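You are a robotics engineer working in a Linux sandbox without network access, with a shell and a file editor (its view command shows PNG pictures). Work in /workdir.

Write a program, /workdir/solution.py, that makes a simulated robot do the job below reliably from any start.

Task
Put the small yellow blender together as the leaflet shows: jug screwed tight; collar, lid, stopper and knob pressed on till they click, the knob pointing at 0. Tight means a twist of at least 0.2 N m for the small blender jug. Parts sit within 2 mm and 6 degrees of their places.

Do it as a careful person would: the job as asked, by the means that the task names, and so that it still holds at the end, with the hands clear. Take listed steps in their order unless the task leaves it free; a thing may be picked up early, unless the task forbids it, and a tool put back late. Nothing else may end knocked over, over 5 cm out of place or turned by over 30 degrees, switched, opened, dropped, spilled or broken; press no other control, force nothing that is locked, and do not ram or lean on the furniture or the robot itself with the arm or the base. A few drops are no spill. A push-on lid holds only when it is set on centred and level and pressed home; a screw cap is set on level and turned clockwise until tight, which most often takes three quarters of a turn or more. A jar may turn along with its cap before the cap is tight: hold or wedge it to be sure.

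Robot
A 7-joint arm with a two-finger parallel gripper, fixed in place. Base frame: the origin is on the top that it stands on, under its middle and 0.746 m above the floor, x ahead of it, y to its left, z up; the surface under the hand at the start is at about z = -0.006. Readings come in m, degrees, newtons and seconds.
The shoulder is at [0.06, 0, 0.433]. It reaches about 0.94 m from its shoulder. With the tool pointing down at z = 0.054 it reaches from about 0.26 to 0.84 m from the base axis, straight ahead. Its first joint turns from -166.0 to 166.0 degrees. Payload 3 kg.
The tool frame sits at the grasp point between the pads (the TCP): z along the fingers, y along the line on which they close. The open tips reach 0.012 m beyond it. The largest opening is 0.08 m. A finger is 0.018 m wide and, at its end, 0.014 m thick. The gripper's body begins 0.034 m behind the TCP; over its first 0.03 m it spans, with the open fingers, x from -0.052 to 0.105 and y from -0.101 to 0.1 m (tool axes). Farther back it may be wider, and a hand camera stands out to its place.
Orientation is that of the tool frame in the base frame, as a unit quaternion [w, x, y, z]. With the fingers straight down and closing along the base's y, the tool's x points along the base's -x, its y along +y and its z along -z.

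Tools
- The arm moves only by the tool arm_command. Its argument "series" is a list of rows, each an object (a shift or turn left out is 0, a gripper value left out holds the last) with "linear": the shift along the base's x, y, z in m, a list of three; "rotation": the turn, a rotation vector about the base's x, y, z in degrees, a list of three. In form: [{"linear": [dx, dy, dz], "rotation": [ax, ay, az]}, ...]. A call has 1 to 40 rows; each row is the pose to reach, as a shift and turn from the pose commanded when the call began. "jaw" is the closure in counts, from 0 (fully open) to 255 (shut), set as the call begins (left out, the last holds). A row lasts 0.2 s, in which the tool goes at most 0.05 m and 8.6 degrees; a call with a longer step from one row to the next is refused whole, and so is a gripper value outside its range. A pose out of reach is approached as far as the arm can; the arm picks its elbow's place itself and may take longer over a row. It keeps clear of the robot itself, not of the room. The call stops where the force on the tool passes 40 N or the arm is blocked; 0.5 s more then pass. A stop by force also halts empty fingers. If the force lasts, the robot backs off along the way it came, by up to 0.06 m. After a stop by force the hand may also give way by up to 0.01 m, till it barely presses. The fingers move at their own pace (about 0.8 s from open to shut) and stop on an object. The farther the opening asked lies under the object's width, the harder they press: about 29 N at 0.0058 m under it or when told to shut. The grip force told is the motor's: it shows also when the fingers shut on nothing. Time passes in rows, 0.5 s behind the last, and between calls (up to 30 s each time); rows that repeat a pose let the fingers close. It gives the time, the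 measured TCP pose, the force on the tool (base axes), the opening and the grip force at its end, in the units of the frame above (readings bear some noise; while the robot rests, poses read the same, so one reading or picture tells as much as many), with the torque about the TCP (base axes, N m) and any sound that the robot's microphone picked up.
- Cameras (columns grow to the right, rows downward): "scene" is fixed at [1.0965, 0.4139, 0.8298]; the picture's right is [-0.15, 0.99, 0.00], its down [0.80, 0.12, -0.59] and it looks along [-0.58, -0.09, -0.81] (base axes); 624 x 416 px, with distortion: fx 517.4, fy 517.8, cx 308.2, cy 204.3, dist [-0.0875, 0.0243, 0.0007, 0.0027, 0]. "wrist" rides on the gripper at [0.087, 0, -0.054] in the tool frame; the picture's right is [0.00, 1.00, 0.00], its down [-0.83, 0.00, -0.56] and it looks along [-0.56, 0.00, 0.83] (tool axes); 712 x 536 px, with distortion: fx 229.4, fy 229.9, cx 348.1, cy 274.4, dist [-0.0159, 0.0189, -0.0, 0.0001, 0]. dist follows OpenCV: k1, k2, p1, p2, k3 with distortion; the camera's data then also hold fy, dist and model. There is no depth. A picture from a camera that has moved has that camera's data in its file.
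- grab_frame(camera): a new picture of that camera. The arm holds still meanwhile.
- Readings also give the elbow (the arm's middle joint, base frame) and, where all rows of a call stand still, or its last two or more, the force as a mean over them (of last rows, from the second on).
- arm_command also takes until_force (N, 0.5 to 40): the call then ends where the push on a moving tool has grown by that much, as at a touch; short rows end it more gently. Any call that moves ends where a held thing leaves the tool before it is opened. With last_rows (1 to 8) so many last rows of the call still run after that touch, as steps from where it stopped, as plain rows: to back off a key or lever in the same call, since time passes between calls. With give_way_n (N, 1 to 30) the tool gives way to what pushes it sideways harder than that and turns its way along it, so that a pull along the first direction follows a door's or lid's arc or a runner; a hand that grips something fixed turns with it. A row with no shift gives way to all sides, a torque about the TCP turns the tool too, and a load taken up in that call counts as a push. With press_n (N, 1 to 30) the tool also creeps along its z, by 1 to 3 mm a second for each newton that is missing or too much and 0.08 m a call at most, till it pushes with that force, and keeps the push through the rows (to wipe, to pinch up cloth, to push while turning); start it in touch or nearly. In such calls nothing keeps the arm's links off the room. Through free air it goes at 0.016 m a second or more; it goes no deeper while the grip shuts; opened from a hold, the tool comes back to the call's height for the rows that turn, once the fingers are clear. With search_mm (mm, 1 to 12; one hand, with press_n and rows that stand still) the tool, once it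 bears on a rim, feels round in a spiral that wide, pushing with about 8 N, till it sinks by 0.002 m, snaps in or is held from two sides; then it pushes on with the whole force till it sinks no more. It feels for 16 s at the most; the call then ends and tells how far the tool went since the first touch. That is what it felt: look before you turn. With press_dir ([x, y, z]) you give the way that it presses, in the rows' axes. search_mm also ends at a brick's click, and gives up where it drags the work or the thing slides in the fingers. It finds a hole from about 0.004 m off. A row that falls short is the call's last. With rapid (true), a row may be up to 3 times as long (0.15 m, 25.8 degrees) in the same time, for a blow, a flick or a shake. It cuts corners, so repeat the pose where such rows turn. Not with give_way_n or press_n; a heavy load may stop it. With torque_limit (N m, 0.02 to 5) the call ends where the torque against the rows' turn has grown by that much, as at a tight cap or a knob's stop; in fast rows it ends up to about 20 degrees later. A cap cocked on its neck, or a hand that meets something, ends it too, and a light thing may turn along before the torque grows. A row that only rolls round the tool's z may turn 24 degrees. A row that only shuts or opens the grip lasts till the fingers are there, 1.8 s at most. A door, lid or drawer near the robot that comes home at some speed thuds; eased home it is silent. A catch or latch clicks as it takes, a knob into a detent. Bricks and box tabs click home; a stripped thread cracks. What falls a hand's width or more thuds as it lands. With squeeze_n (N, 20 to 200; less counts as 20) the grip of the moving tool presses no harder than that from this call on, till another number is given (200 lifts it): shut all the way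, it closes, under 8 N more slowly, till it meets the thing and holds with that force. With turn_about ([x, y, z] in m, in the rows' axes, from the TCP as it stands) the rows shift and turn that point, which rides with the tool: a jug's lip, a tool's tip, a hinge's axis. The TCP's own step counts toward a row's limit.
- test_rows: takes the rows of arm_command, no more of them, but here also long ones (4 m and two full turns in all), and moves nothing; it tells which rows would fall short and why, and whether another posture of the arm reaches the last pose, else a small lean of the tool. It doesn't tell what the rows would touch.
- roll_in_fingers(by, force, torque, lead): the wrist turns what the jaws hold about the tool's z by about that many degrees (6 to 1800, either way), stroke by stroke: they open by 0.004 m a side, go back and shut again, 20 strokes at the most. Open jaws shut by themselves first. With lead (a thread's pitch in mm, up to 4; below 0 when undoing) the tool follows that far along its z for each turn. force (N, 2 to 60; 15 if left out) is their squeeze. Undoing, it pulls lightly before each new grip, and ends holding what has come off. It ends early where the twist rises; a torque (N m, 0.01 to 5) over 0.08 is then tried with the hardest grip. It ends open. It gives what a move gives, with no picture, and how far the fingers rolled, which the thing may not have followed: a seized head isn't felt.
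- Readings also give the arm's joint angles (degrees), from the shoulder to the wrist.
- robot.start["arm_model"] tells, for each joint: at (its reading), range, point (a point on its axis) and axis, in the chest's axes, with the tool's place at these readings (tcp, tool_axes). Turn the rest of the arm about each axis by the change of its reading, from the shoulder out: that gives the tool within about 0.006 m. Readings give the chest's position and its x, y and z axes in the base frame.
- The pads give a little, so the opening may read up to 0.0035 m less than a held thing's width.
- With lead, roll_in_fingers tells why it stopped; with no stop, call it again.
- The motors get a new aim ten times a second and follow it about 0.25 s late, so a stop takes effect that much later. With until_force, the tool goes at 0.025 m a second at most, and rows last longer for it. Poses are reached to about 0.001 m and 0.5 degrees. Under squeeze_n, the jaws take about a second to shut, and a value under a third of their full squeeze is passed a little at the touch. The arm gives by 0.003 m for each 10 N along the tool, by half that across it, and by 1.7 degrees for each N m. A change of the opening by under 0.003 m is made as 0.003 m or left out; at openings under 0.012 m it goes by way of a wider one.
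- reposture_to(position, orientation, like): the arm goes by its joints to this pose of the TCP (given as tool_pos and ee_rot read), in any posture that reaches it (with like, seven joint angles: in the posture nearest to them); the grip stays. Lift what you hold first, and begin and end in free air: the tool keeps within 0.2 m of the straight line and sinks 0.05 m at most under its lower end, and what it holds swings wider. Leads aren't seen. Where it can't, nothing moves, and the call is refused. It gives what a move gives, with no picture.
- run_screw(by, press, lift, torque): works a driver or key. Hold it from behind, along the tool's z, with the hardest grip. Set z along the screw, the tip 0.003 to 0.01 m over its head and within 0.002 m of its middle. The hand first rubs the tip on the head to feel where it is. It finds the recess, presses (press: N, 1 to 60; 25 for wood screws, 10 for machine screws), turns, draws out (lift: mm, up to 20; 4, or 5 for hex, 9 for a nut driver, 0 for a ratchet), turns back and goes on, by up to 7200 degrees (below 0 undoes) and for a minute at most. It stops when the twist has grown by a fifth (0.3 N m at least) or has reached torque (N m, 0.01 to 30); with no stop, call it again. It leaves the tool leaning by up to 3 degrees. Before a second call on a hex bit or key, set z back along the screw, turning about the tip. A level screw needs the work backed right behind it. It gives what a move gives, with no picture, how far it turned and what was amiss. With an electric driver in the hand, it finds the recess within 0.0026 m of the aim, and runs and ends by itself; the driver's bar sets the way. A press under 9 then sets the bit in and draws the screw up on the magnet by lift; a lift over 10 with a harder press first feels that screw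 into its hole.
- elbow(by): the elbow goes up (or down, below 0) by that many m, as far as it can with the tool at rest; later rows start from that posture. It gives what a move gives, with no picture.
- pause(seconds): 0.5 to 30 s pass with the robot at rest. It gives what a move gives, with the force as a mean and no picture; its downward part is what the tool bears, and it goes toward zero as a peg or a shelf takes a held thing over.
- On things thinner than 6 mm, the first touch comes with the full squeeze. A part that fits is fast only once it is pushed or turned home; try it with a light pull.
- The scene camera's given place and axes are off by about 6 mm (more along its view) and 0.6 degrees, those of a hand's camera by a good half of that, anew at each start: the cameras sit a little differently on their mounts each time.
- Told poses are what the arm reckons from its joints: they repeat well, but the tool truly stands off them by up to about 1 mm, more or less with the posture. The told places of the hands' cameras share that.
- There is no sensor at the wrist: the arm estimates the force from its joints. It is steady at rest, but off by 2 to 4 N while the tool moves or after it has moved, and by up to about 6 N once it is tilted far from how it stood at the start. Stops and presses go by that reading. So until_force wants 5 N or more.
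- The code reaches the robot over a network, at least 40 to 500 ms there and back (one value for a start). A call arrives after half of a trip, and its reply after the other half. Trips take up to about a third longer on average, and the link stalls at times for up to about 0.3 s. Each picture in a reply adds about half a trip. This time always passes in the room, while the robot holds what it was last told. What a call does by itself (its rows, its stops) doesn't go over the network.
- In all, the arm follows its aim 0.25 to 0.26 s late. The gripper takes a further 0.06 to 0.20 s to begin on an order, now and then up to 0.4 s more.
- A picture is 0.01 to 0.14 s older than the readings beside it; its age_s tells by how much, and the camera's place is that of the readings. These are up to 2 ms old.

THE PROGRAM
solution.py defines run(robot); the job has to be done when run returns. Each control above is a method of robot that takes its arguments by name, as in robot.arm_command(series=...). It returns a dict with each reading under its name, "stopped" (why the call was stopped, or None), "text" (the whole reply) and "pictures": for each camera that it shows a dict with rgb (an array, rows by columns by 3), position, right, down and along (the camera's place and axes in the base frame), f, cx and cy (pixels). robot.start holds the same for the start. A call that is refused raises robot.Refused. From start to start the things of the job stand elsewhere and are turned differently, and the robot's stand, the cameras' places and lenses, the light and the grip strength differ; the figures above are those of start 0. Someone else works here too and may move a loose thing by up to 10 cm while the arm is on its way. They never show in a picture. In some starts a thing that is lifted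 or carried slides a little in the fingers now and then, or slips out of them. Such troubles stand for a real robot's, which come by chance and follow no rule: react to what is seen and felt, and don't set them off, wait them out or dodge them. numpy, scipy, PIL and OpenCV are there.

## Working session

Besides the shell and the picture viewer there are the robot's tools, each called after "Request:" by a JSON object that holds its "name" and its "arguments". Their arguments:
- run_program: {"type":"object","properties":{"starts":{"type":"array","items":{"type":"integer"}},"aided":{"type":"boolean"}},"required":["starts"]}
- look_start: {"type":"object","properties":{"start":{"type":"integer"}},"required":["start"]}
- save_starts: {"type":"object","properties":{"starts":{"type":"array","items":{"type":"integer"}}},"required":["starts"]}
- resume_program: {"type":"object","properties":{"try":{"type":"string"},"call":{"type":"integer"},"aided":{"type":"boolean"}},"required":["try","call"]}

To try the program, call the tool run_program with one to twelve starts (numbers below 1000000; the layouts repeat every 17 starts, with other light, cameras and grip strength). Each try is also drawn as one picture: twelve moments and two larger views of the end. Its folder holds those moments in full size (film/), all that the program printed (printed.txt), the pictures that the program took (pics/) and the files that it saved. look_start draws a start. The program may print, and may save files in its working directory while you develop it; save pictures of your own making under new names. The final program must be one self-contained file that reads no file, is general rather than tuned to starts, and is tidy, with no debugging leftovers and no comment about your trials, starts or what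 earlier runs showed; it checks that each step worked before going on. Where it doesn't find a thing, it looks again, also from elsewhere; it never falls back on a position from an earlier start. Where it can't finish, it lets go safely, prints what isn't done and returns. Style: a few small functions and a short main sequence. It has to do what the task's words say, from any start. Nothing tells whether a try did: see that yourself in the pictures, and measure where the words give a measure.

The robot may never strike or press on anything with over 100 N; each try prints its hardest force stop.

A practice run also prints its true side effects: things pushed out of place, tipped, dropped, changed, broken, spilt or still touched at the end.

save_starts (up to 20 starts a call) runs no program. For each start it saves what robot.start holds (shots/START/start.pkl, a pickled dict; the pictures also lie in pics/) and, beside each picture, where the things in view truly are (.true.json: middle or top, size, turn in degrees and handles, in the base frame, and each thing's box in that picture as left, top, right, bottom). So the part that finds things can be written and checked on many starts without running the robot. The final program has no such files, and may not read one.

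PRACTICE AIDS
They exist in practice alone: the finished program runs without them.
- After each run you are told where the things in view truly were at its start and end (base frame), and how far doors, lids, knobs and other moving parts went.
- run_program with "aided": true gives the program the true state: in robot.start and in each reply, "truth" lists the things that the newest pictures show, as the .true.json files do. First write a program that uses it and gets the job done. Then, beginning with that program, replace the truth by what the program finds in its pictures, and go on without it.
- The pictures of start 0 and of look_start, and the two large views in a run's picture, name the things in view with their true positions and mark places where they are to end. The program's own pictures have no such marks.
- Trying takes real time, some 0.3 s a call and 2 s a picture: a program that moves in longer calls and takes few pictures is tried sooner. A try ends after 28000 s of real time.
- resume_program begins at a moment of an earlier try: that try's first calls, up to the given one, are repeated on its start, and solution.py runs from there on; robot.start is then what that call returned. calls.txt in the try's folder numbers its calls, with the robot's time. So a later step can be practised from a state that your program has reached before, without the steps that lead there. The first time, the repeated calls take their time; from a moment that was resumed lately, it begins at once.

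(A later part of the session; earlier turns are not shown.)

```bash
cd /workdir && wc -l src/*.py && cat src/a_geometry.py src/b_arm.py
```

```text
   84 src/a_geometry.py
  157 src/b_arm.py
  220 src/c_vision.py
   75 src/d_shapes.py
   99 src/e_find.py
  179 src/f_bench.py
  309 src/g_steps.py
 1123 total
"""Assembles the small yellow blender: collar, rotor, gasket, jug, lid, stopper, knob.

Poses are 4 x 4 matrices in the robot's base frame, lengths are in metres and angles
in degrees. A part's frame lies on its axis, at its foot.
"""
from dataclasses import dataclass
from functools import cached_property

import cv2
import numpy as np
from scipy.ndimage import gaussian_filter1d
from scipy.optimize import least_squares
from scipy.spatial.transform import Rotation

MM = 0.001


class Retry(Exception):
    """A step did not work and can be begun anew."""


class GiveUp(Exception):
    """The job cannot go on."""


# ---------------------------------------------------------------- geometry

def shift(x=0.0, y=0.0, z=0.0):
    pose = np.eye(4)
    pose[:3, 3] = x, y, z
    return pose


def turn(x=0.0, y=0.0, z=0.0):
    pose = np.eye(4)
    pose[:3, :3] = cv2.Rodrigues(np.radians([x, y, z]))[0]
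    return pose


def inverse(pose):
    return np.linalg.inv(pose)


def apply(pose, points):
    return np.asarray(points) @ pose[:3, :3].T + pose[:3, 3]


def raised(pose, by):
    return shift(z=by) @ pose


def at_height(pose, z):
    return raised(pose, z - pose[2, 3])


def heading(pose):
    return np.degrees(np.arctan2(pose[1, 0] - pose[0, 1], pose[0, 0] + pose[1, 1]))


def tilt(pose):
    return np.degrees(np.arccos(np.clip(pose[2, 2], -1, 1)))


def apart(a, b):
    return np.linalg.norm(a[:3, 3] - b[:3, 3])


def turn_between(a, b):
    return Rotation.from_matrix(b[:3, :3] @ a[:3, :3].T).as_rotvec(degrees=True)


def angle_between(a, b):
    return np.linalg.norm(turn_between(a, b))


def wrap(angle, period=360.0):
    return (angle + period / 2) % period - period / 2


def hand(yaw, lean=0.0):
    """Fingers down, the camera looking toward yaw; a positive lean lowers the camera's side."""
    return turn(z=yaw) @ turn(y=180 - lean)


# ---------------------------------------------------------------- arm

SHOULDER = np.array([0.06, 0.0, 0.433])
ROLL_RANGE = (-112.0, 202.0)
WRIST_REACH = (0.205, 0.713)
GIVE = 0.0003  # m per N along the tool


def bearing(pose):
    return np.degrees(np.arctan2(pose[1, 3] - SHOULDER[1], pose[0, 3] - SHOULDER[0]))


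def wrist_roll(tool):
    """The hand's yaw against the arm's plane, counted within the last joint's range."""
    middle = np.mean(ROLL_RANGE)
    return middle + wrap(heading(tool @ hand(0)) - bearing(tool) - middle)


def stretch(tool):
    """The distance from the shoulder to the wrist."""
    shoulder = apply(inverse(tool @ shift(z=-0.207)), SHOULDER)
    return np.hypot(np.hypot(*shoulder[:2]) - 0.088, shoulder[2])


def in_reach(tool):
    return WRIST_REACH[0] < stretch(tool) < WRIST_REACH[1] and ROLL_RANGE[0] < wrist_roll(tool) < ROLL_RANGE[1]


def inward(pose):
    return -turn(z=bearing(pose))[:3, 0]


def drawn_in(tool):
    return shift(*1.1 * max(stretch(tool) - WRIST_REACH[1], 0) * inward(tool)) @ tool


def plumb(pose):
    """The way to push for a force straight down, given that the arm yields outward under load."""
    return 0.28 * inward(pose) - [0, 0, 0.96]


def between(a, b, step):
    """Poses on the straight way from a to b, turning the way round that the wrist allows."""
    yaws = np.array([wrist_roll(p) + bearing(p) for p in (a, b)])
    leans = np.array([turn_between(hand(0), turn(z=-yaw) @ p) for p, yaw in zip((a, b), yaws)])
    swing = abs(yaws[1] - yaws[0]) + np.linalg.norm(leans[1] - leans[0])
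    count = int(max(apart(a, b) / step, swing / 8.0)) + 1
    shares = [np.array([1 - t, t]) for t in np.arange(1, count + 1) / count]
    return [shift(*(s @ [a[:3, 3], b[:3, 3]])) @ turn(z=s @ yaws) @ turn(*(s @ leans)) @ hand(0) for s in shares]


class Arm:
    """Moves the tool to absolute poses and keeps the latest readings and sounds."""

    def __init__(self, robot):
        self.robot = robot
        self.reading = robot.start
        self.aim = self.pose
        self.free_moves = 2
        self.snaps = 0
        self.pops = 0

    @property
    def pose(self):
        pose = shift(*self.reading["tool_pos"])
        pose[:3, :3] = Rotation.from_quat(np.roll(self.reading["ee_rot"], -1)).as_matrix()
        return pose

    @property
    def opening(self):
        return self.reading["opening"]

    @property
    def force(self):
        return np.array(self.reading["ft_force"])

    def command(self, rows, **options):
        """Runs rows and returns why they were stopped, or an empty text."""
        try:
            self.reading = self.robot.arm_command(series=rows, **options)
        except self.robot.Refused as refusal:
            raise Retry(refusal) from refusal
        heard = str(self.reading.get("heard"))
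        self.snaps += heard.count("snap")
        self.pops += heard.count("pop")
        if self.reading["stopped"]:
            self.aim, self.free_moves = self.pose, 0
        elif "press_n" in options:
            self.aim = shift(*GIVE * options["press_n"] * np.array(options["press_dir"])) @ self.pose
            self.free_moves = 0
        return self.reading["stopped"] or ""

    def follow(self, poses, **options):
        rows = [{"linear": (p - self.aim)[:3, 3].tolist(), "rotation": turn_between(self.aim, p).tolist()}
                for p in poses]
        stopped = self.command(rows + rows[-1:], **options)
        if stopped:
            return stopped
        if apart(self.pose, poses[-1]) > 0.015 or angle_between(self.pose, poses[-1]) > 6:
            print('   SHORT', self.reading["text"][:300])
            self.aim, self.free_moves = self.pose, 0
            return "the arm fell short"
        far, self.aim = apart(self.aim, poses[-1]) > 0.012, poses[-1]
        if far:
            self.free_moves += 1
            self.trim_aim(1 / min(self.free_moves, 8))
        return ""

    def trim_aim(self, share):
        """The commanded pose is not told, so it is averaged from where free moves end."""
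        place = self.aim[:3, 3] + share * (self.pose - self.aim)[:3, 3]
        self.aim = turn(*(share * turn_between(self.aim, self.pose))) @ self.aim
        self.aim[:3, 3] = place

    def travel(self, goals, step, **options):
        path = [drawn_in(p) for a, b in zip([self.aim, *goals], goals) for p in between(a, b, step)]
        while path:
            path = between(self.aim, path[0], 0.04) + path[1:]
            count = min([i for i, p in enumerate(path) if angle_between(self.aim, p) > 170] + [39])
            stopped = self.follow(path[:count], **options)
            if stopped:
                return stopped
            path = path[count:]
        return ""

    def move(self, *goals, step=0.03):
        stopped = self.travel(goals, step)
        if stopped:
            raise Retry(stopped)

    def feel(self, goal, step=0.004, force=6.0):
        """Goes slowly toward the goal and tells whether it touched something on the way."""
        stopped = self.travel([goal], step, until_force=force)
        if "left the tool" in stopped:
            raise Retry(stopped)
        return bool(stopped)

    def press(self, force, aside=(0.0, 0.0), **options):
        self.command([{"linear": [*aside, 0]}] * 5, press_n=force, press_dir=plumb(self.pose).tolist(), **options)

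    def press_till_click(self, free_force):
        """Presses down harder and harder, giving way to side forces, and tells whether a catch took."""
        snaps = self.snaps
        for force in (7, 11, 15, 20, 25, 30, 30):
            side = (self.force - free_force)[:2]
            self.press(force, 0.25 * MM * side * (np.linalg.norm(side) > 1.5))
            if self.snaps > snaps:
                break
        else:
            self.travel([shift(*0.002 * plumb(self.aim)) @ self.aim], 0.0005)
        self.travel([self.pose], 0.002)
        return self.snaps > snaps

    def jaws(self, width):
        self.command([{}] * 2, jaw=int(np.clip(round(255 * (1 - width / 0.08)), 0, 255)))
```

```bash
cd /workdir && cat src/f_bench.py src/g_steps.py
```

```text
# ---------------------------------------------------------------- the workplace

CAMERA = shift(0.087, 0, -0.054)
PALM = np.vstack([block(np.linspace(-34, 34, 4), np.linspace(-103, 103, 15), (-34, -100)),
                  block(np.linspace(-52, 108, 11), (-25, 0, 25), (-34, -100)),
                  lathe((55, -105), (55, -160), around=range(0, 360, 30))])
WRIST = np.vstack([block([x], np.linspace(-60, 130, 7), [z])
                   for x, z in ((47, -166), (88, -149), (129, -166), (190, -215))])
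SEEN = 0.43


def hand_points(opening):
    return np.vstack([PALM, *fingers(opening)])


def with_wrist(tool, points):
    """Points of the hand in the base frame, and those of the wrist, which stands out toward the elbow."""
    x, y, _ = (turn(z=bearing(tool))[:3, :3] @ [-0.65, 0, 0.76]) @ tool[:3, :3]
    return np.vstack([apply(tool, points), apply(tool @ turn(z=np.degrees(np.arctan2(y, x))), WRIST)])


class Obstacles:
    """Bodies as their plans with their top heights."""

    def __init__(self, bodies):
        self.plans = [(Hull(body[:, :2]), body[:, 2].max()) for body in bodies]

    def clearance(self, points):
        return min(np.maximum(plan.distance(points[:, :2]), points[:, 2] - top).min() for plan, top in self.plans)

    def lift_needed(self, points, margin):
        return max((top + margin - points[plan.distance(points[:, :2]) < margin, 2]).max(initial=0)
                   for plan, top in self.plans)


class Bench:
    """What is known of the blender and its parts, and how to look at them and get about among them."""

    def __init__(self, robot):
        self.robot = robot
        self.arm = Arm(robot)
        self.mount = np.eye(4)
        self.board = None
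        self.base = None
        self.loose = {}
        self.fitted = {}
        self.barred = []
        self.wound = 0.0

    def bulk_on_board(self, but):
        things = [(self.board, LEAFLET_ZONE), (self.base, BASE_BULK)]
        things += [(pose, part.bulk) for part, pose in self.loose.items() if part is not but]
        return [apply(pose, body) for pose, bulk in things for body in bulk]

    def bulk_on_base(self):
        return [apply(seat, body) for part, seat in self.fitted.items() for body in part.bulk]

    def obstacles(self, but=None):
        return Obstacles(self.bulk_on_board(but) + [apply(self.base, body) for body in self.bulk_on_base()])

    def look(self):
        picture = self.robot.grab_frame(camera="wrist")["pictures"]["wrist"]
        return View(picture, self.mount, [apply(self.arm.pose, body) for body in fingers(self.arm.opening)], 0.72)

    def fly(self, goal, part=None, grip=None):
        """Takes the hand, with the part that it may hold, to the goal over whatever is in the way."""
        points = hand_points(self.arm.opening)
        if part:
            points = np.vstack([points, *[apply(inverse(grip), body) for body in part.bulk]])
        start, obstacles = self.arm.aim, self.obstacles(but=part)
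        low = min(start[2, 3], goal[2, 3])
        way = [at_height(pose, low) for pose in [start, *between(start, goal, 0.02)]]
        lifts = np.array([obstacles.lift_needed(with_wrist(pose, points), 0.018) for pose in way])
        lifts[[0, -1]] = np.maximum(lifts[[0, -1]], [start[2, 3] - low, goal[2, 3] - low])
        stations = np.arange(len(way))
        ramps = lifts - 0.025 * np.maximum(abs(stations[:, None] - stations) - 1, 0)
        self.arm.move(*[raised(pose, lift) for pose, lift in zip(way, ramps.max(1))], goal, step=0.02 if part else 0.035)

    def look_down_on(self, pose, size, yaw, distance=0.15):
        """A picture from nearly above the place, with the hand's yaw as near to the given one as its reach allows."""
        obstacles, points = self.obstacles(), hand_points(0.08)
        options = [(off, lean) for off in range(-180, 180, 15) for lean in (0, -10, -20, 15)]
        for off, lean in sorted(options, key=lambda option: abs(option[0]) + 4 * abs(option[1])):
            eye = shift(*pose[:3, 3]) @ turn(z=yaw + off) @ shift(-0.7 * size - max(lean, 0) * distance / 50, 0, distance)
            tool = eye @ hand(0, lean) @ inverse(CAMERA)
            tool = raised(tool, obstacles.lift_needed(with_wrist(tool, points), 0.02))
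            if in_reach(tool):
                self.fly(tool)
                return self.look()
        raise Retry("no place to look from")

    def find_base(self):
        """Spots the motor base with the scene camera, or from high up if the arm hides it, then measures it."""
        arm = self.arm
        arm.move(at_height(arm.aim, max(arm.aim[2, 3], 0.34)))
        lookouts = [turn(z=yaw) @ shift(0.5, 0, 0.38) @ hand(0) for yaw in (0, 45, -45)]
        for lookout in [None, *lookouts]:
            if lookout is not None:
                arm.move(lookout)
            scene = View(self.robot.grab_frame(camera="scene")["pictures"]["scene"])
            score, base = best(spot_base(view, 0.0) for view in ([scene] if lookout is None else [scene, self.look()]))
            if score > 0.4 and self.measure_base(base):
                return
        raise GiveUp("the motor base is not to be seen")

    def measure_base(self, rough):
        overview = rough @ shift(0.05, -0.05, 0.25) @ hand(0)
        self.arm.move(at_height(overview, self.arm.aim[2, 3]), overview)
        views = [self.look()]
        score, self.base = spot_base(views[0], 0.004)
        if score < 0.4:
            return False
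        self.board = self.base
        for yaw, lean, height, ahead in ((180, 0, 0.19, 0.09), (180, -25, 0.15, 0), (90, 20, 0.15, 0.03),
                                         (-80, 0, 0.15, 0.03), (0, 0, 0.16, 0.07)):
            self.fly(self.base @ turn(z=yaw) @ shift(ahead, 0, height) @ hand(0, lean))
            views.append(self.look())
        mount, base = calibrate(views, self.base)
        if np.median([view.support(BASE, base) for view in views]) < 0.6:
            return False
        self.mount, self.base, self.board = mount, base, base
        return True

    def spot(self, view, part, places):
        others = Obstacles(self.bulk_on_board(but=part))
        return spot(view, part, [raised(place, part.rest) for place in places],
                    lambda pose: others.clearance(pose[None, :3, 3]) > 0.008)

    def survey(self, parts):
        """Looks along the board, from new places until each of the parts has been seen."""
        places = [self.board @ shift(x, y) for x in np.arange(-0.42, 0.43, 0.04) for y in np.arange(-0.22, 0.11, 0.04)]
        scores = dict.fromkeys(parts, SEEN)
        for part in parts:
            self.loose.pop(part, None)
        for stations in ([(0.13, -0.05, 0), (-0.23, -0.05, 0)], [(-0.03, -0.05, 0), (0, -0.12, 90), (0, 0.06, -90)],
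                         [(0.33, -0.05, 180), (0.1, -0.05, 180), (-0.15, -0.05, 180)]):
            for x, y, yaw in stations:
                view = self.look_down_on(self.board @ shift(x, y), 0, heading(self.board) + yaw, 0.28)
                for part in parts:
                    score, pose = self.spot(view, part, places)
                    if score > scores[part]:
                        scores[part], self.loose[part] = score, pose
            if all(part in self.loose for part in parts):
                return

    def locate(self, part, yaw):
        """Looks down on the part, following it if it has been moved, and returns that view."""
        for _ in range(4):
            if part not in self.loose:
                self.survey([part])
            if part not in self.loose:
                break
            last = self.loose[part]
            view = self.look_down_on(raised(last, part.height), part.radius, yaw)
            score, pose = self.spot(view, part, slid(at_height(last, self.board[2, 3]), 0.12, 0.04))
            if score < SEEN:
                del self.loose[part]
                continue
            self.loose[part] = pose
            if apart(pose, last) < 0.012:
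                return view
        raise GiveUp(f"the {part.name} is not to be seen")

    def lost(self, part, pose):
        self.fitted.pop(part, None)
        self.loose[part] = shift(*pose[:2, 3], self.board[2, 3])

    def centre_on(self, pose):
        self.base = shift(*(pose - self.base)[:2, 3]) @ self.base

    def track_base(self, view):
        """Follows the motor base, which may slide or turn a little as it is worked on."""
        shape = [Figure(figure.bodies, [*figure.behind, *self.bulk_on_base()]) for figure in BASE]
        _, base = best(view.match(shape, slid(self.base @ turn(z=yaw), 0.012, MM)) for yaw in range(-24, 25, 2))
        base = refine([view], shape, base, LEVEL)
        if view.support(shape, base) > 0.4:
            self.base = base


# ---------------------------------------------------------------- grips

FINGERTIP = 0.0123
FINGER_SIDE = 0.009


def grip_on(part, yaw, lean, side):
    """The tool's pose in the part's frame, with the fingers' lowest corner at the part's holding height."""
    corner = 0.0043 * np.cos(np.radians(lean)) + FINGER_SIDE * abs(np.sin(np.radians(lean)))
    flare = turn(x=2.7 * side * (part is JUG))
    return turn(z=yaw) @ shift(0, side * part.wall, part.hold + corner) @ hand(0, lean) @ flare @ shift(z=-0.008)


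def grips_on(part, leans):
    grips = [grip_on(part, yaw, lean, side) for yaw in part.yaws for lean in leans
             for side in ((1, -1) if part.wall else (0,))]
    return [grip for grip in grips if part is not JUG or grip[0, 3] > -0.025]


def strain(bench, tool, points, obstacles, lift, liked_yaw):
    """How awkward it is to bring the hand down to this pose; infinite if it cannot be done."""
    if not (in_reach(tool) and in_reach(raised(tool, lift))):
        return np.inf
    room = obstacles.clearance(with_wrist(tool, points))
    if room < 0.002:
        return np.inf
    failed = sum(apart(tool, other) < 0.02 and angle_between(tool, other) < 40 for other in bench.barred)
    upright = tool @ hand(0)
    return (max(0.012 - room, 0) / 0.002 + tilt(upright) / 8 + abs(wrap(heading(upright) - liked_yaw)) / 90
            + 3 * failed)


def plan(bench, part):
    """The grip, and the part's pose on the base, that suit both taking it and setting it on."""
    obstacles, points = bench.obstacles(but=part), hand_points(part.width + part.slack)
    seats = [part.seat @ turn(z=yaw + part.winding) for yaw in np.arange(0, 360, part.period)]
    yaw, choice, least = heading(bench.board), None, np.inf
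    for grip in grips_on(part, part.leans):
        taking = strain(bench, bench.loose[part] @ grip, points, obstacles, part.approach, yaw)
        for seat in seats if taking < least else []:
            setting = strain(bench, bench.base @ seat @ grip, PALM, obstacles, part.entry + 0.02,
                             yaw + 170 * (part is JUG))
            if taking + setting < least:
                choice, least = (grip, seat), taking + setting
    return choice


# ---------------------------------------------------------------- steps

def draw_lid_nearer(bench):
    """Hooks one finger into the lid's hole and slides it toward the robot."""
    arm, lid = bench.arm, bench.loose[LID]
    hooks = [shift(*lid[:3, 3]) @ turn(z=bearing(lid)) @ shift(-0.008, 0, 0.019) @ turn(y=-lean) @ hand(90)
             @ shift(0, 0.04, -FINGERTIP) for lean in range(11)]
    hook = next((hook for hook in hooks if in_reach(hook)), hooks[-1])
    arm.jaws(0.08)
    bench.fly(raised(hook, 0.035))
    if bench.look().support(LID.shape[:1], lid) < 0.1:
        raise Retry("it has been moved")
    if arm.feel(hook, 0.002) or arm.feel(shift(*0.085 * inward(lid)) @ hook, force=12):
        raise Retry("the finger met something")
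    eased = shift(*0.08 * inward(lid))
    arm.move(eased @ hook, raised(eased @ hook, 0.035), step=0.01)
    bench.loose[LID] = eased @ lid


def choose_grip(bench, part):
    yaw = heading(bench.board)
    choice = plan(bench, part) if part in bench.loose else None
    if choice:
        yaw = heading(bench.loose[part] @ choice[0] @ hand(0))
    for _ in range(3):
        view = bench.locate(part, yaw)
        choice = plan(bench, part)
        if choice:
            return view, *choice
        if part is not LID:
            break
        draw_lid_nearer(bench)
    raise GiveUp(f"the {part.name} cannot be reached")


def pick_up(bench, part):
    arm = bench.arm
    from_above, grip, seat = choose_grip(bench, part)
    arm.jaws(part.width + part.slack)
    bench.fly(raised(bench.loose[part] @ grip, part.approach))
    close = bench.look()
    pose = refine([from_above, close], part.shape, bench.loose[part], STANDING)
    if close.support(part.shape[:1], pose) < 0.2:
        raise Retry("it has been moved")
    bench.loose[part] = pose
    arm.move(raised(pose @ grip, part.approach - 0.01))
    if arm.feel(pose @ grip):
        if apart(arm.pose, pose @ grip) > 0.002:
            bench.barred.append(pose @ grip)
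            raise Retry("the hand met something")
        arm.move(raised(arm.aim, 0.0005))
    arm.jaws(0.033 if part is LID else 0)
    grip = inverse(pose) @ arm.pose
    if not holds(arm, part):
        arm.jaws(part.width + part.slack)
        raise Retry("the fingers did not get it")
    return grip, seat


def holds(arm, part):
    least = 0.03 if part is LID else max(part.width - 0.008, 0.002)
    return arm.reading["grip_force"] > 1 and least < arm.opening < part.width + 0.004


def grip_as_seen(bench, part, grip):
    """The grip as the hand camera shows it, for a part may have slid or turned between the fingers."""
    view, arm = bench.look(), bench.arm
    if not holds(arm, part):
        raise Retry("it slipped out of the fingers")
    return inverse(pose_in_hand(view, part, arm.pose, grip, arm.opening)) @ arm.pose


def lower(arm, part, tool, search):
    """Lowers the held part until it rests, and tells whether that is in its seat."""
    landing, free_force = raised(tool, part.proud), arm.force
    touched = (arm.feel(raised(tool, part.entry + 0.004), 0.005, 8) or arm.feel(raised(landing, 0.003), 0.0012, 5)
               or arm.feel(raised(landing, -0.005), 0.0006, 5))
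    if search and arm.pose[2, 3] > landing[2, 3] + 0.002:
        arm.press(8, search_mm=3)
    rests = touched and arm.pose[2, 3] < landing[2, 3] + 0.002
    return rests and (part is not KNOB or arm.press_till_click(free_force))


def set_on(bench, part, grip, seat):
    """Carries the part over its seat and sets it in. Feeling round on the jug would lever the collar off."""
    arm, goal = bench.arm, bench.base @ seat
    arm.move(raised(arm.aim, 0.02), step=0.007)
    for attempt in range(3):
        bench.fly(raised(goal @ grip, part.entry + 0.025), part, grip)
        search = part is KNOB or attempt > 0 and part in (COLLAR, ROTOR)
        if lower(arm, part, goal @ grip_as_seen(bench, part, grip), search):
            return
    raise Retry("it did not go into its seat")


def let_go(arm, part):
    arm.jaws(max(arm.opening, part.width) + (0.006 if part in (ROTOR, GASKET) else 0.014))
    arm.move(raised(arm.aim, part.approach), step=0.01)


def put_back(bench, part, grip):
    arm, tool = bench.arm, bench.loose[part] @ grip
    try:
        bench.fly(raised(tool, 0.03), part, grip)
    finally:
        if holds(arm, part):
            arm.feel(at_height(arm.aim, tool[2, 3] - 0.003), 0.003)
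            let_go(arm, part)


def bring(bench, part):
    """Takes the part to its seat. If that fails, it is put back, or is looked for where the hand lost it."""
    arm = bench.arm
    grip, seat = pick_up(bench, part)
    try:
        set_on(bench, part, grip, seat)
    except Retry:
        if holds(arm, part):
            put_back(bench, part, grip)
        else:
            bench.lost(part, arm.pose @ inverse(grip))
        raise
    bench.fitted[part] = seat
    del bench.loose[part]
    let_go(arm, part)


def press_home(bench, part):
    """Presses on the part's top with the fingertips until it clicks."""
    arm = bench.arm
    top = apply(bench.base @ part.seat, [0, 0, part.height + FINGERTIP])
    tool = shift(*top) @ hand(heading(arm.aim @ hand(0)))
    arm.jaws(part.push)
    bench.fly(raised(tool, 0.02))
    arm.feel(shift(*-0.007 * plumb(tool)) @ tool)
    free_force, snaps = arm.force, arm.snaps
    arm.feel(shift(*0.004 * plumb(tool)) @ tool, 0.0008, 5)
    clicked = arm.snaps > snaps or arm.press_till_click(free_force)
    print('   proud %.1f' % ((arm.pose - tool)[2, 3] * 1e3), arm.snaps - arm.pops, free_force, arm.force)
    arm.move(raised(arm.aim, 0.025), step=0.01)
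    if not clicked:
        raise Retry("it did not click")


def jug_on_base(bench):
    """Looks down on the jug in the collar and returns its pose."""
    seat = bench.base @ bench.fitted[JUG]
    side = heading(bench.board) + 150
    view = bench.look_down_on(raised(seat, JUG.height), JUG.radius, side + wrap(heading(seat) + 90 - side, 180))
    bench.track_base(view)
    score, jug = spot(view, JUG, [raised(bench.base @ JUG.seat, lift) for lift in (0, 0.003, 0.006)])
    if score < SEEN:
        bench.lost(JUG, seat)
        raise Retry("it does not stand in the collar")
    jug = shift(*refine([view], JUG.shape, jug, UPRIGHT)[:3, 3]) @ turn(z=heading(jug))
    bench.centre_on(jug)
    bench.fitted[JUG] = inverse(bench.base) @ jug
    return jug


def take_rim(bench, jug):
    """Pinches the jug's rim where the wrist has the longest way to turn."""
    arm = bench.arm
    tool = max((jug @ grip for grip in grips_on(JUG, [0])), key=lambda pose: (in_reach(pose), wrist_roll(pose)))
    arm.jaws(JUG.width + JUG.slack)
    bench.fly(raised(tool, JUG.approach))
    if arm.feel(tool):
        raise Retry("the fingers met its rim")
    arm.jaws(0)


def turn_jug(arm, axis, angle, rows, **options):
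    """Turns the held jug clockwise and returns the twist against that, in N m."""
    series = [{"rotation": [0, 0, -angle * min(row / rows, 1)]} for row in range(1, rows + 3)]
    arm.command(series, turn_about=[*(axis - arm.pose[:3, 3])[:2], 0], press_n=3, press_dir=[0, 0, -1], **options)
    return (np.cross(arm.pose[:3, 3] - axis, arm.force) + arm.reading["torque"])[2]


def screw_tight(bench):
    """Runs the jug down its thread in long strokes, then tightens it in small steps."""
    arm = bench.arm
    jug = jug_on_base(bench)
    for _ in range(8):
        base = bench.base
        take_rim(bench, jug)
        start, twists = wrist_roll(arm.pose) + bearing(arm.pose) + bench.wound, [0, 0]
        end = max(JUG.winding + 10, bench.wound + 20)
        while np.mean(twists[-2:]) < TIGHT and bench.wound < end and wrist_roll(arm.pose) > ROLL_RANGE[0] + 12:
            free = min(JUG.winding - 25 - bench.wound, wrist_roll(arm.pose) - ROLL_RANGE[0] - 8, 140)
            if free > 10:
                twists.append(turn_jug(arm, jug[:3, 3], free, int(free / 6) + 1, torque_limit=0.5))
            else:
                twists.append(turn_jug(arm, jug[:3, 3], 3.5, 2))
            bench.wound = start - wrist_roll(arm.pose) - bearing(arm.pose)
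        let_go(arm, JUG)
        bench.fitted[JUG] = JUG.seat @ turn(z=JUG.winding - bench.wound)
        jug = jug_on_base(bench)
        print('   stroke', round(bench.wound), np.array(twists[2:]))
        if np.mean(twists[-2:]) >= TIGHT or wrap(heading(base) - heading(bench.base)) > 3:
            return
    raise GiveUp("the jug does not get tight")


TIGHT = 0.48


def look_at_seat(bench, part):
    """How well the part shows in its seat, and its pose there."""
    if part is KNOB:
        bench.fly(bench.base @ shift(0, -0.11, 0.12) @ hand(90, 15))
        view = bench.look()
    else:
        top = raised(bench.base @ part.seat, part.height)
        view = bench.look_down_on(top, max(part.radius, 0.03), heading(bench.board), 0.13)
    bench.track_base(view)
    return spot(view, part, [bench.base @ part.seat])


def inspect(bench, part):
    score, pose = look_at_seat(bench, part)
    if part in (JUG, LID) and score > SEEN:
        bench.centre_on(pose)
    return score, pose


def fit(bench, part):
    for _ in range(6):
        try:
            if part is KNOB:
                look_at_seat(bench, part)
            if part not in bench.fitted:
                bring(bench, part)
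            if part is JUG:
                screw_tight(bench)
            if part.push is not None:
                press_home(bench, part)
            inspect(bench, part)
            return
        except Retry as trouble:
            print(f"The {part.name}: {trouble}")
            bench.arm.move(raised(bench.arm.aim, 0.04))
    raise GiveUp(f"the {part.name} would not go on")


def withdraw(arm):
    arm.travel([at_height(arm.aim, max(arm.aim[2, 3], 0.34))], 0.03)
    arm.jaws(0.08)


def run(robot):
    bench, left = Bench(robot), list(PARTS)
    try:
        bench.find_base()
        bench.survey(PARTS)
        for part in PARTS:
            fit(bench, part)
            left.remove(part)
    except (GiveUp, Retry) as trouble:
        print(f"Not done: {', '.join(part.name for part in left)} ({trouble})")
    withdraw(bench.arm)
```

```bash
cd /workdir && cat src/c_vision.py src/d_shapes.py src/e_find.py
```

```text
# ---------------------------------------------------------------- outlines in pictures

@dataclass
class Figure:
    """Convex bodies that make one silhouette, and those that may hide it. A shape is a list of figures."""
    bodies: list
    behind: list = ()


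def lathe(*profile, around=np.arange(0, 360, 7.5)):
    """Corner points of a convex round body, from pairs of radius and height in mm."""
    x, y = np.cos(np.radians(around)), np.sin(np.radians(around))
    return MM * np.vstack([np.c_[r * x, r * y, 0 * x + h] for r, h in profile])


def hoop(profile, start, end, pieces):
    ends = np.linspace(start, end, pieces + 1)
    return [lathe(*profile, around=np.linspace(a, b, 3)) for a, b in zip(ends, ends[1:])]


def tube(radius, *stations):
    ball = lathe(*[(radius * np.cos(a), radius * np.sin(a)) for a in np.linspace(-1.4, 1.4, 7)], around=range(0, 360, 30))
    return [np.vstack([ball + MM * a, ball + MM * b]) for a, b in zip(np.array(stations), np.array(stations[1:]))]


def block(xs, ys, zs):
    return MM * np.array([(x, y, z) for x in xs for y in ys for z in zs], float)


def fingers(opening):
    gap = opening / MM / 2
    pad = block((-10, 10), (gap - 1, gap + 15), (-9, 12.5))
    shank = np.vstack([block((-10, 10), (gap + 4, gap + 16), [-7]), block((-12, 12), (gap, gap + 28), [-36])])
    return [body * [1, side, 1] for body in (pad, shank) for side in (-1, 1)]


def twist(six):
    return shift(*six[:3]) @ turn(*six[3:])


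def sample(image, pixels):
    grid = np.clip(pixels, -9, 9999).astype(np.float32)
    return cv2.remap(image, grid[..., 0], grid[..., 1], cv2.INTER_LINEAR)


class Hull:
    """The convex hull of points in a plane, such as the image of a convex body."""

    def __init__(self, pixels):
        self.order = cv2.convexHull(pixels.astype(np.float32), returnPoints=False).ravel()
        corners = pixels[self.order]
        sides = np.roll(corners, -1, 0) - corners
        self.lengths = np.linalg.norm(sides, axis=1) + 1e-9
        self.normals = sides[:, ::-1] * [1, -1] / self.lengths[:, None]
        self.levels = (corners * self.normals).sum(1)

    def distance(self, points):
        """Roughly how far points lie outside; below 0 within."""
        return (points @ self.normals.T - self.levels).max(-1) + (0 if len(self.order) > 2 else np.inf)

    def walk(self, body, spacing, least):
        """Evenly spread points of the body along its image's border, with the normals there."""
        way = np.r_[0, np.cumsum(self.lengths)]
        count = int(np.clip(way[-1] / spacing, least, 150))
        at = np.interp((np.arange(count) + 0.5) / count * way[-1], way, np.arange(len(way)))
        side, share = at.astype(int), at[:, None] % 1
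        return body[self.order[side]] * (1 - share) + body[np.roll(self.order, -1)[side]] * share, self.normals[side]


class View:
    """One picture with its camera, and the bodies that hide parts of it."""

    def __init__(self, picture, mount=np.eye(4), hiding=(), lowest=np.inf):
        self.lens = picture
        self.told = shift(*picture["position"])
        self.told[:3, :3] = np.transpose([picture["right"], picture["down"], picture["along"]])
        self.frame = self.told @ mount
        self.hiding = [Hull(self.project(body)) for body in hiding]
        self.rgb = cv2.GaussianBlur(picture["rgb"].astype(np.float32), (0, 0), 0.7)
        self.limit = [self.rgb.shape[1] - 5, min(self.rgb.shape[0] - 5, picture["cy"] + lowest * picture["f"])]
        self.tones = self.rgb @ np.float32([[0.33, 0.33, 0.33], [-1, 0, 1], [-0.4, 0.8, -0.4]]).T

    @cached_property
    def grain(self):
        """Per pixel the doubled angle of its edge as a vector, of length 1 for a clear edge."""
        gx, gy = (cv2.Sobel(self.tones, -1, *order, scale=0.125) for order in ((1, 0), (0, 1)))
        xx, yy, xy = (gx * gx).sum(2), (gy * gy).sum(2), (gx * gy).sum(2)
        power = xx + yy
        level = power + cv2.GaussianBlur(power, (0, 0), 3) + (1.0 + 0.015 * self.tones[..., 0]) ** 2
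        return cv2.GaussianBlur(1.5 * np.dstack([xx - yy, 2 * xy]) / level[..., None], (0, 0), 0.8)

    @cached_property
    def colours(self):
        red, green, blue = np.log(self.rgb + 8).transpose(2, 0, 1)
        masks = dict(blue=blue - red > 0.15, red=red - green > 0.6,
                     yellow=(green - blue > 0.6) & (red - green < 0.6))
        masks["plain"] = ~np.any(list(masks.values()), 0)
        return {name: mask.astype(np.float32) for name, mask in masks.items()}

    def project(self, points):
        local = (points - self.frame[:3, 3]) @ self.frame[:3, :3]
        depth = np.maximum(local[..., 2], 0.005)
        x, y = np.clip(local[..., 0] / depth, -2, 2), np.clip(local[..., 1] / depth, -2, 2)
        k1, k2, p1, p2, k3 = self.lens.get("dist", np.zeros(5))
        rr = x * x + y * y
        gain = 1 + rr * (k1 + rr * (k2 + rr * k3))
        u = x * gain + 2 * p1 * x * y + p2 * (rr + 2 * x * x)
        v = y * gain + 2 * p2 * x * y + p1 * (rr + 2 * y * y)
        return np.stack([self.lens["f"] * u + self.lens["cx"],
                         self.lens.get("fy", self.lens["f"]) * v + self.lens["cy"]], -1)

    def on_level(self, pixel, z):
        """The point at height z that shows at this pixel."""
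        ray = self.frame[:3, :3] @ [pixel[0] - self.lens["cx"], pixel[1] - self.lens["cy"], self.lens["f"]]
        rough = self.frame[:2, 3] + ray[:2] * (z - self.frame[2, 3]) / ray[2]
        return np.r_[least_squares(lambda xy: self.project(np.r_[xy, z]) - pixel, rough).x, z]

    def pitch(self, pose):
        """The length that a pixel spans at this place."""
        return apart(pose, self.frame) / self.lens["f"]

    def shows(self, pixels):
        shown = (pixels > 5).all(-1) & (pixels < self.limit).all(-1)
        for hull in self.hiding:
            shown &= hull.distance(pixels) > 3
        return shown

    def outline(self, shape, pose, spacing=3.0):
        """Points on the visible outline, in the part's frame, with their normals in the picture."""
        found = []
        for figure in shape:
            hulls = [Hull(self.project(apply(pose, body))) for body in [*figure.bodies, *figure.behind]]
            least = max(8, 20 // len(figure.bodies))
            walks = [hull.walk(body, spacing, least) for hull, body in zip(hulls, figure.bodies)]
            owners = np.repeat(np.arange(len(walks)), [len(points) for points, _ in walks])
            points, normals = map(np.vstack, zip(*walks))
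            pixels = self.project(apply(pose, points))
            shown = self.shows(pixels)
            for i, hull in enumerate(hulls):
                shown &= (owners == i) | (hull.distance(pixels) > 0.3)
            found.append((points[shown], normals[shown]))
        return tuple(map(np.vstack, zip(*found)))

    def edges(self, pixels, normals, reach):
        """For each point, how far along its normal the best edge lies and how clear it is (0 to 1)."""
        steps = np.arange(-reach - 2.5, reach + 2.6, 0.25)
        lines = pixels[:, None] + steps[:, None] * normals[:, None]
        across = normals[:, None, ::-1] * [1, -1]
        tones = sum(sample(self.tones, lines + k * across) for k in (-1, 0, 1)) / 3
        slope = 4 * np.linalg.norm(gaussian_filter1d(tones, 2, axis=1, order=1), axis=2)
        before, here, after = slope[:, 9:-11], slope[:, 10:-10], slope[:, 11:-9]
        sharp = here - 0.5 * (slope[:, :-20] + slope[:, 20:])
        peaks = np.maximum(sharp, 0) * (here > before) * (here >= after)
        best = np.arange(len(pixels)), (peaks * np.exp(-(steps[10:-10] / reach) ** 2)).argmax(1)
        fine = 0.125 * (before - after)[best] / np.minimum((before - 2 * here + after)[best], -1e-6)
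        clear = peaks[best] ** 2 / (peaks[best] ** 2 + (1.0 + 0.012 * tones[..., 0].mean(1)) ** 2)
        return steps[10:-10][best[1]] + np.clip(fine, -0.2, 0.2), clear

    def support(self, shape, pose, colour=None):
        """The share of the shape's outline that the picture bears out."""
        points, normals = self.outline(shape, pose)
        if len(points) < 10:
            return 0.0
        pixels = self.project(apply(pose, points))
        within = sample(self.colours[colour], (pixels - 2.5 * normals)[None])[0] if colour else 1
        return (self.edges(pixels, normals, 1.25)[1] * within).mean()

    def match(self, shape, poses, colour=None):
        """The best of poses that lie near to each other, with its score; colour is that within the outline."""
        points, normals = self.outline(shape, poses[len(poses) // 2], 4.0)
        if len(points) < 10:
            return 0.0, poses[0]
        pixels = self.project(points @ poses[:, :3, :3].transpose(0, 2, 1) + poses[:, None, :3, 3])
        doubled = np.c_[normals[:, 0] ** 2 - normals[:, 1] ** 2, 2 * normals.prod(1)]
        scores = (sample(self.grain, pixels) * doubled).sum((1, 2)) / (len(points) + 5)
        if colour:
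            scores *= 0.4 + 0.6 * sample(self.colours[colour], pixels - 2 * normals).mean(1)
        return scores.max(), poses[scores.argmax()]


def edge_gaps(view, shape, pose, reach):
    """Finds the outline's edges and gives a function that tells how far another pose misses them."""
    points, normals = view.outline(shape, pose)
    if not len(points):
        return lambda other: np.zeros(0)
    pixels = view.project(apply(pose, points))
    offsets, clear = view.edges(pixels, normals, reach)
    return lambda other: clear * (((view.project(apply(other, points)) - pixels) * normals).sum(1) - offsets)


def solve(gaps, spread, scale):
    """The most likely parameters, each expected to lie within its spread."""
    def residuals(x):
        r = gaps(x * spread) / scale
        return np.r_[np.sign(r) * np.sqrt(np.log1p(r * r)), x]
    return least_squares(residuals, np.zeros(len(spread)), method="lm", xtol=1e-3, ftol=1e-4).x * spread


def refine(views, shape, pose, spread, pivot=None):
    """Moves the pose onto the pictures' edges, by shifts and turns about the pivot's axes."""
    pivot = shift(*pose[:3, 3]) if pivot is None else pivot
    for reach in (3.0, 2.0, 1.25):
        finders, local = [edge_gaps(view, shape, pose, reach) for view in views], inverse(pivot) @ pose
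        six = solve(lambda x: np.concatenate([gaps(pivot @ twist(x) @ local) for gaps in finders]), spread, reach / 3)
        pose = pivot @ twist(six) @ local
    return pose


def slid(pose, span, step):
    """The pose at the places of a level grid round it."""
    ticks = np.arange(-round(span / step), round(span / step) + 1) * step
    poses = np.tile(pose, (len(ticks) ** 2, 1, 1))
    poses[:, :2, 3] += np.stack(np.meshgrid(ticks, ticks), -1).reshape(-1, 2)
    return poses


def best(scored):
    return max(scored, key=lambda entry: entry[0], default=(0.0, None))


# ---------------------------------------------------------------- the blender

@dataclass(eq=False)
class Part:
    name: str
    shape: list
    seat: np.ndarray        # its pose on the motor base
    entry: float            # how far over the seat it begins to mate
    hold: float             # height of the fingertips on it
    width: float            # its thickness between the pads
    colour: str = "plain"
    cue: list = ()          # the figures that show its yaw
    period: float = 15.0    # turns by this angle fit the seat equally well
    wall: float = 0.0       # radius at which it is pinched; 0 grips it across
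    rest: float = 0.0       # height of the stand that it is laid out on
    slack: float = 0.02     # how much wider than it the jaws open
    proud: float = 0.002    # how far over its seat it may still be when the hand feels it land
    winding: float = 0.0    # by how much it is turned clockwise after that
    push: float = None      # opening of the fingertips that press it home
    clicks: int = 0
    yaws: tuple = range(0, 360, 15)
    leans: tuple = (0, -8, 8, -15, 15, -22, 22, -30, 30, -40, 40)

    @cached_property
    def bulk(self):
        return [np.vstack([body for figure in shape for body in figure.bodies])
                for shape in (self.shape, self.cue) if shape]

    @property
    def height(self):
        return self.bulk[0][:, 2].max()

    @property
    def radius(self):
        return max(np.linalg.norm(body[:, :2], axis=1).max() for body in self.bulk)

    @property
    def approach(self):
        return self.height - self.hold + 0.03


HOUSING = np.vstack([block((-58, 58), (-58, 58), [0]), block((-48, 48), (-51, 51), [72])])
SOCKET = [piece for side in (0, 90, 180, 270)
          for piece in hoop([(38, 72), (38, 83), (31.8, 83), (30.4, 81.6), (30.4, 72)], side + 12.6, side + 77.4, 6)]
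DIAL = block((-33.1, 33.1), (-111.9, -54), [41])
BASE = [Figure([*SOCKET, lathe((8.9, 72), (8.9, 73.7))]), Figure([DIAL], [HOUSING])]
BASE_BULK = [HOUSING, lathe((38, 83)), block((-41, 41), (-118, -50), [41])]
LEAFLET_ZONE = [block((-320, 320), (115 + 25 * i, 450), [top]) for i, top in enumerate((55, 110, 165, 270))]

LUGGED = Figure([lathe((28, 0), (29.25, 1.3), (29.25, 29.8)),
                 block((-36.3, 36.3), (-5, 5), (2, 10)), block((-5, 5), (-36.3, 36.3), (2, 10))])
SPINDLE = Figure([lathe((24.6, 8.2), (24.6, 10.1)), lathe((5.7, 9), (5.7, 35), (4.7, 36))], [lathe((16.5, 14), (16.5, 22))])
RING = Figure(hoop([(24.2, 0.8), (24.8, 1.4), (24.8, 3.4), (24.2, 4), (19, 0.8), (19, 4)], 0, 360, 24))
BOWL = lathe((44.1, 115), (41.2, 52), (24.8, 17))
GLASS = [Figure([lathe((44.1, 115))]), Figure([lathe((40.3, 115))]), Figure([BOWL, lathe((24.8, 17), (24.8, 0))])]
HANDLE = Figure(tube(5.8, (-48, 0, 104), (-64, 0, 104), (-73, 0, 101), (-76, 0, 92), (-74, 0, 66), (-64, 0, 56)), [BOWL])
CAP = [Figure([lathe((45.5, 8.1), (45.5, 12.3)), lathe((21.7, 13), (21.7, 26))]), Figure([lathe((15.9, 25.6))])]
PLUG = Figure([lathe((18.6, 9), (18.6, 21), (16, 23.1)), lathe((13.1, 0), (14.2, 1.8), (14.2, 9))])
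DRUM = Figure([lathe((13.8, 0), (13.9, 15.9), (13.1, 16.6))])
POINTER = Figure([block((-1.5, 1.5), (1, 12.2), [17.8])])

COLLAR = Part("collar", [LUGGED, Figure([lathe((25.9, 29.8))])], shift(z=0.072), entry=0.011, hold=0.013, width=0.0585,
              cue=[LUGGED], period=90, push=0.04, clicks=1, yaws=np.arange(7.5, 360, 15))
ROTOR = Part("rotor", [SPINDLE], shift(z=0.074), entry=0.028, hold=0.024, width=0.011, rest=0.001, proud=0.0005, leans=(0, -8, 8))
GASKET = Part("gasket", [RING], shift(z=0.084), entry=0.027, hold=0.0, width=0.0063, colour="red", wall=0.0217,
              rest=0.007, slack=0.01, proud=0.0265, leans=(0,))
JUG = Part("jug", GLASS, shift(z=0.088), entry=0.023, hold=0.091, width=0.004, colour=None, cue=[HANDLE], period=360,
           wall=0.04, proud=0.006, winding=545, yaws=range(15, 360, 30), leans=(0, -8, 8, -15, 15))
LID = Part("lid", CAP, shift(z=0.195), entry=0.008, hold=0.0145, width=0.0438, push=0.022, clicks=1, leans=(0, -8, 8, -15, 15))
STOPPER = Part("stopper", [PLUG], shift(z=0.213), entry=0.008, hold=0.0095, width=0.036, push=0.0, clicks=1)
KNOB = Part("knob", [DRUM, POINTER], shift(0, -0.089, 0.041), entry=0.011, hold=0.004, width=0.0273,
            period=360, clicks=1)
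PARTS = [COLLAR, ROTOR, GASKET, JUG, LID, STOPPER, KNOB]


# ---------------------------------------------------------------- finding things

LEVEL = np.array([3 * MM, 3 * MM, 0, 0, 0, 3])
STANDING = np.array([3 * MM, 3 * MM, 0.1 * MM, 0, 0, 3])
HELD = np.array([0.03 * MM, MM, 0.08 * MM, 0, 0, 0.5])
SLID = np.array([MM, MM, MM, 1, 2, 1])
UPRIGHT = np.array([3 * MM, 3 * MM, 3 * MM, 0, 0, 3])


def patches(mask, least):
    count, labels, stats, _ = cv2.connectedComponentsWithStats(mask.astype(np.uint8))
    return [labels == i for i in range(1, count) if stats[i, cv2.CC_STAT_AREA] >= least]


def centre_of(mask):
    return np.argwhere(mask).mean(0)[::-1]


def spot_base(view, floor):
    """The motor base is the yellow patch with the most blue board round it."""
    yellow = patches(view.colours["yellow"], 200)
    if not yellow:
        return 0.0, None
    patch = max(yellow, key=lambda p: (cv2.dilate(p.astype(np.uint8), np.ones((13, 13))) * view.colours["blue"]).sum())
    middle = at_height(shift(*view.on_level(centre_of(patch), floor + 0.045)), floor)
    step = 1.2 * view.pitch(middle)
    return best(view.match(BASE, slid(middle @ turn(z=yaw) @ shift(y=0.012), 0.03, step)) for yaw in range(0, 360, 3))


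def calibrate(views, base):
    """Fits the hand camera's mount and the motor base's pose to views from several sides."""
    seen = [refine([view], BASE, view.match(BASE, slid(base, 0.02, 0.7 * MM))[1], UPRIGHT) for view in views]
    spread = np.array([0.01, 0.01, 0.01, 0, 0, 3, *[0.004] * 3, *[0.4] * 3])
    for reach, scale in ((2.0, 3.0), (2.0, 0.7), (1.25, 0.4)):
        finders = [edge_gaps(view, BASE, pose, reach) for view, pose in zip(views, seen)]
        mount = inverse(views[0].told) @ views[0].frame

        def gaps(x):
            for view in views:
                view.frame = view.told @ mount @ twist(x[6:])
            return np.concatenate([finder(base @ twist(x[:6])) for finder in finders])
        x = solve(gaps, spread, scale)
        gaps(x)
        base = base @ twist(x[:6])
        seen = [base] * len(views)
    return mount @ twist(x[6:]), base


def along_pointer(view, knob):
    """The knob's pose, turned so that its y axis runs along the bright bar on its top."""
    bars = np.array([apply(knob @ turn(z=yaw), block([0], range(4, 12), [17.8])) for yaw in range(360)])
    brightness = sample(view.tones, view.project(bars))[..., 0].mean(1)
    return knob @ turn(z=gaussian_filter1d(brightness, 6, mode="wrap").argmax())


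def pin_down(view, part, pose):
    if part is KNOB:
        pose = along_pointer(view, refine([view], [DRUM], pose, LEVEL))
    elif part.cue:
        pose = max((pose @ turn(z=yaw) for yaw in np.arange(0, part.period, 3)),
                   key=lambda turned: view.match(part.cue, slid(turned, MM, MM / 2), "plain")[0])
    pose = refine([view], part.shape, pose, LEVEL)
    return view.support(part.shape[:1], pose, part.colour), pose


def spot(view, part, places, free=lambda pose: True):
    """How well the part shows round any of the places, and its pose there."""
    tops = [(place, raised(place, part.height)) for place in places]
    rough = [view.match(part.shape[:1], slid(place, 0.02, 1.2 * view.pitch(top)), part.colour) for place, top in tops
             if view.shows(view.project(top[:3, 3])) and np.hypot(*(top - view.frame)[:2, 3]) < 0.26]
    likely = [pose for _, pose in sorted(rough, key=lambda entry: -entry[0]) if free(pose)]
    return best(pin_down(view, part, pose) for pose in likely[:3])


def squashed(shape, grip, share):
    squash = grip @ np.diag([1, share, 1, 1]) @ inverse(grip)
    return [Figure([apply(squash, body) for body in figure.bodies]) for figure in shape]


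def pose_in_hand(view, part, tool, grip, opening):
    """The held part's pose: near to where it was gripped, unless another pose fits clearly better."""
    shape = squashed(part.shape, grip, opening / part.width) if part is LID else part.shape
    ticks = np.arange(-0.008, 0.008, 0.0006)
    slides = np.array([shift(x, y, z + 0.005) for x in ticks for y in (-MM, 0, MM) for z in ticks])
    rough = [view.match(shape, tool @ slides @ turn(roll, pitch) @ inverse(grip))
             for pitch in range(-16, 17, 2) for roll in ((-2, 0, 2) if part.wall else (0,))]

    def fitted(pose, spread):
        if part is COLLAR:
            pose = max((pose @ turn(z=yaw) for yaw in range(-15, 16)),
                       key=lambda turned: view.match(part.cue, turned[None])[0])
        pose = refine([view], shape, pose, spread, tool)
        return view.support(shape, pose), pose
    near = fitted(tool @ inverse(grip), HELD * [1, 1, 1, 0, 0, not part.wall])
    far = best(fitted(pose, SLID) for _, pose in sorted(rough, key=lambda entry: entry[0])[-3:])
    global DBG; DBG = shape, near, far
    return far[1] if part is JUG or far[0] > 1.35 * near[0] else near[1]
```

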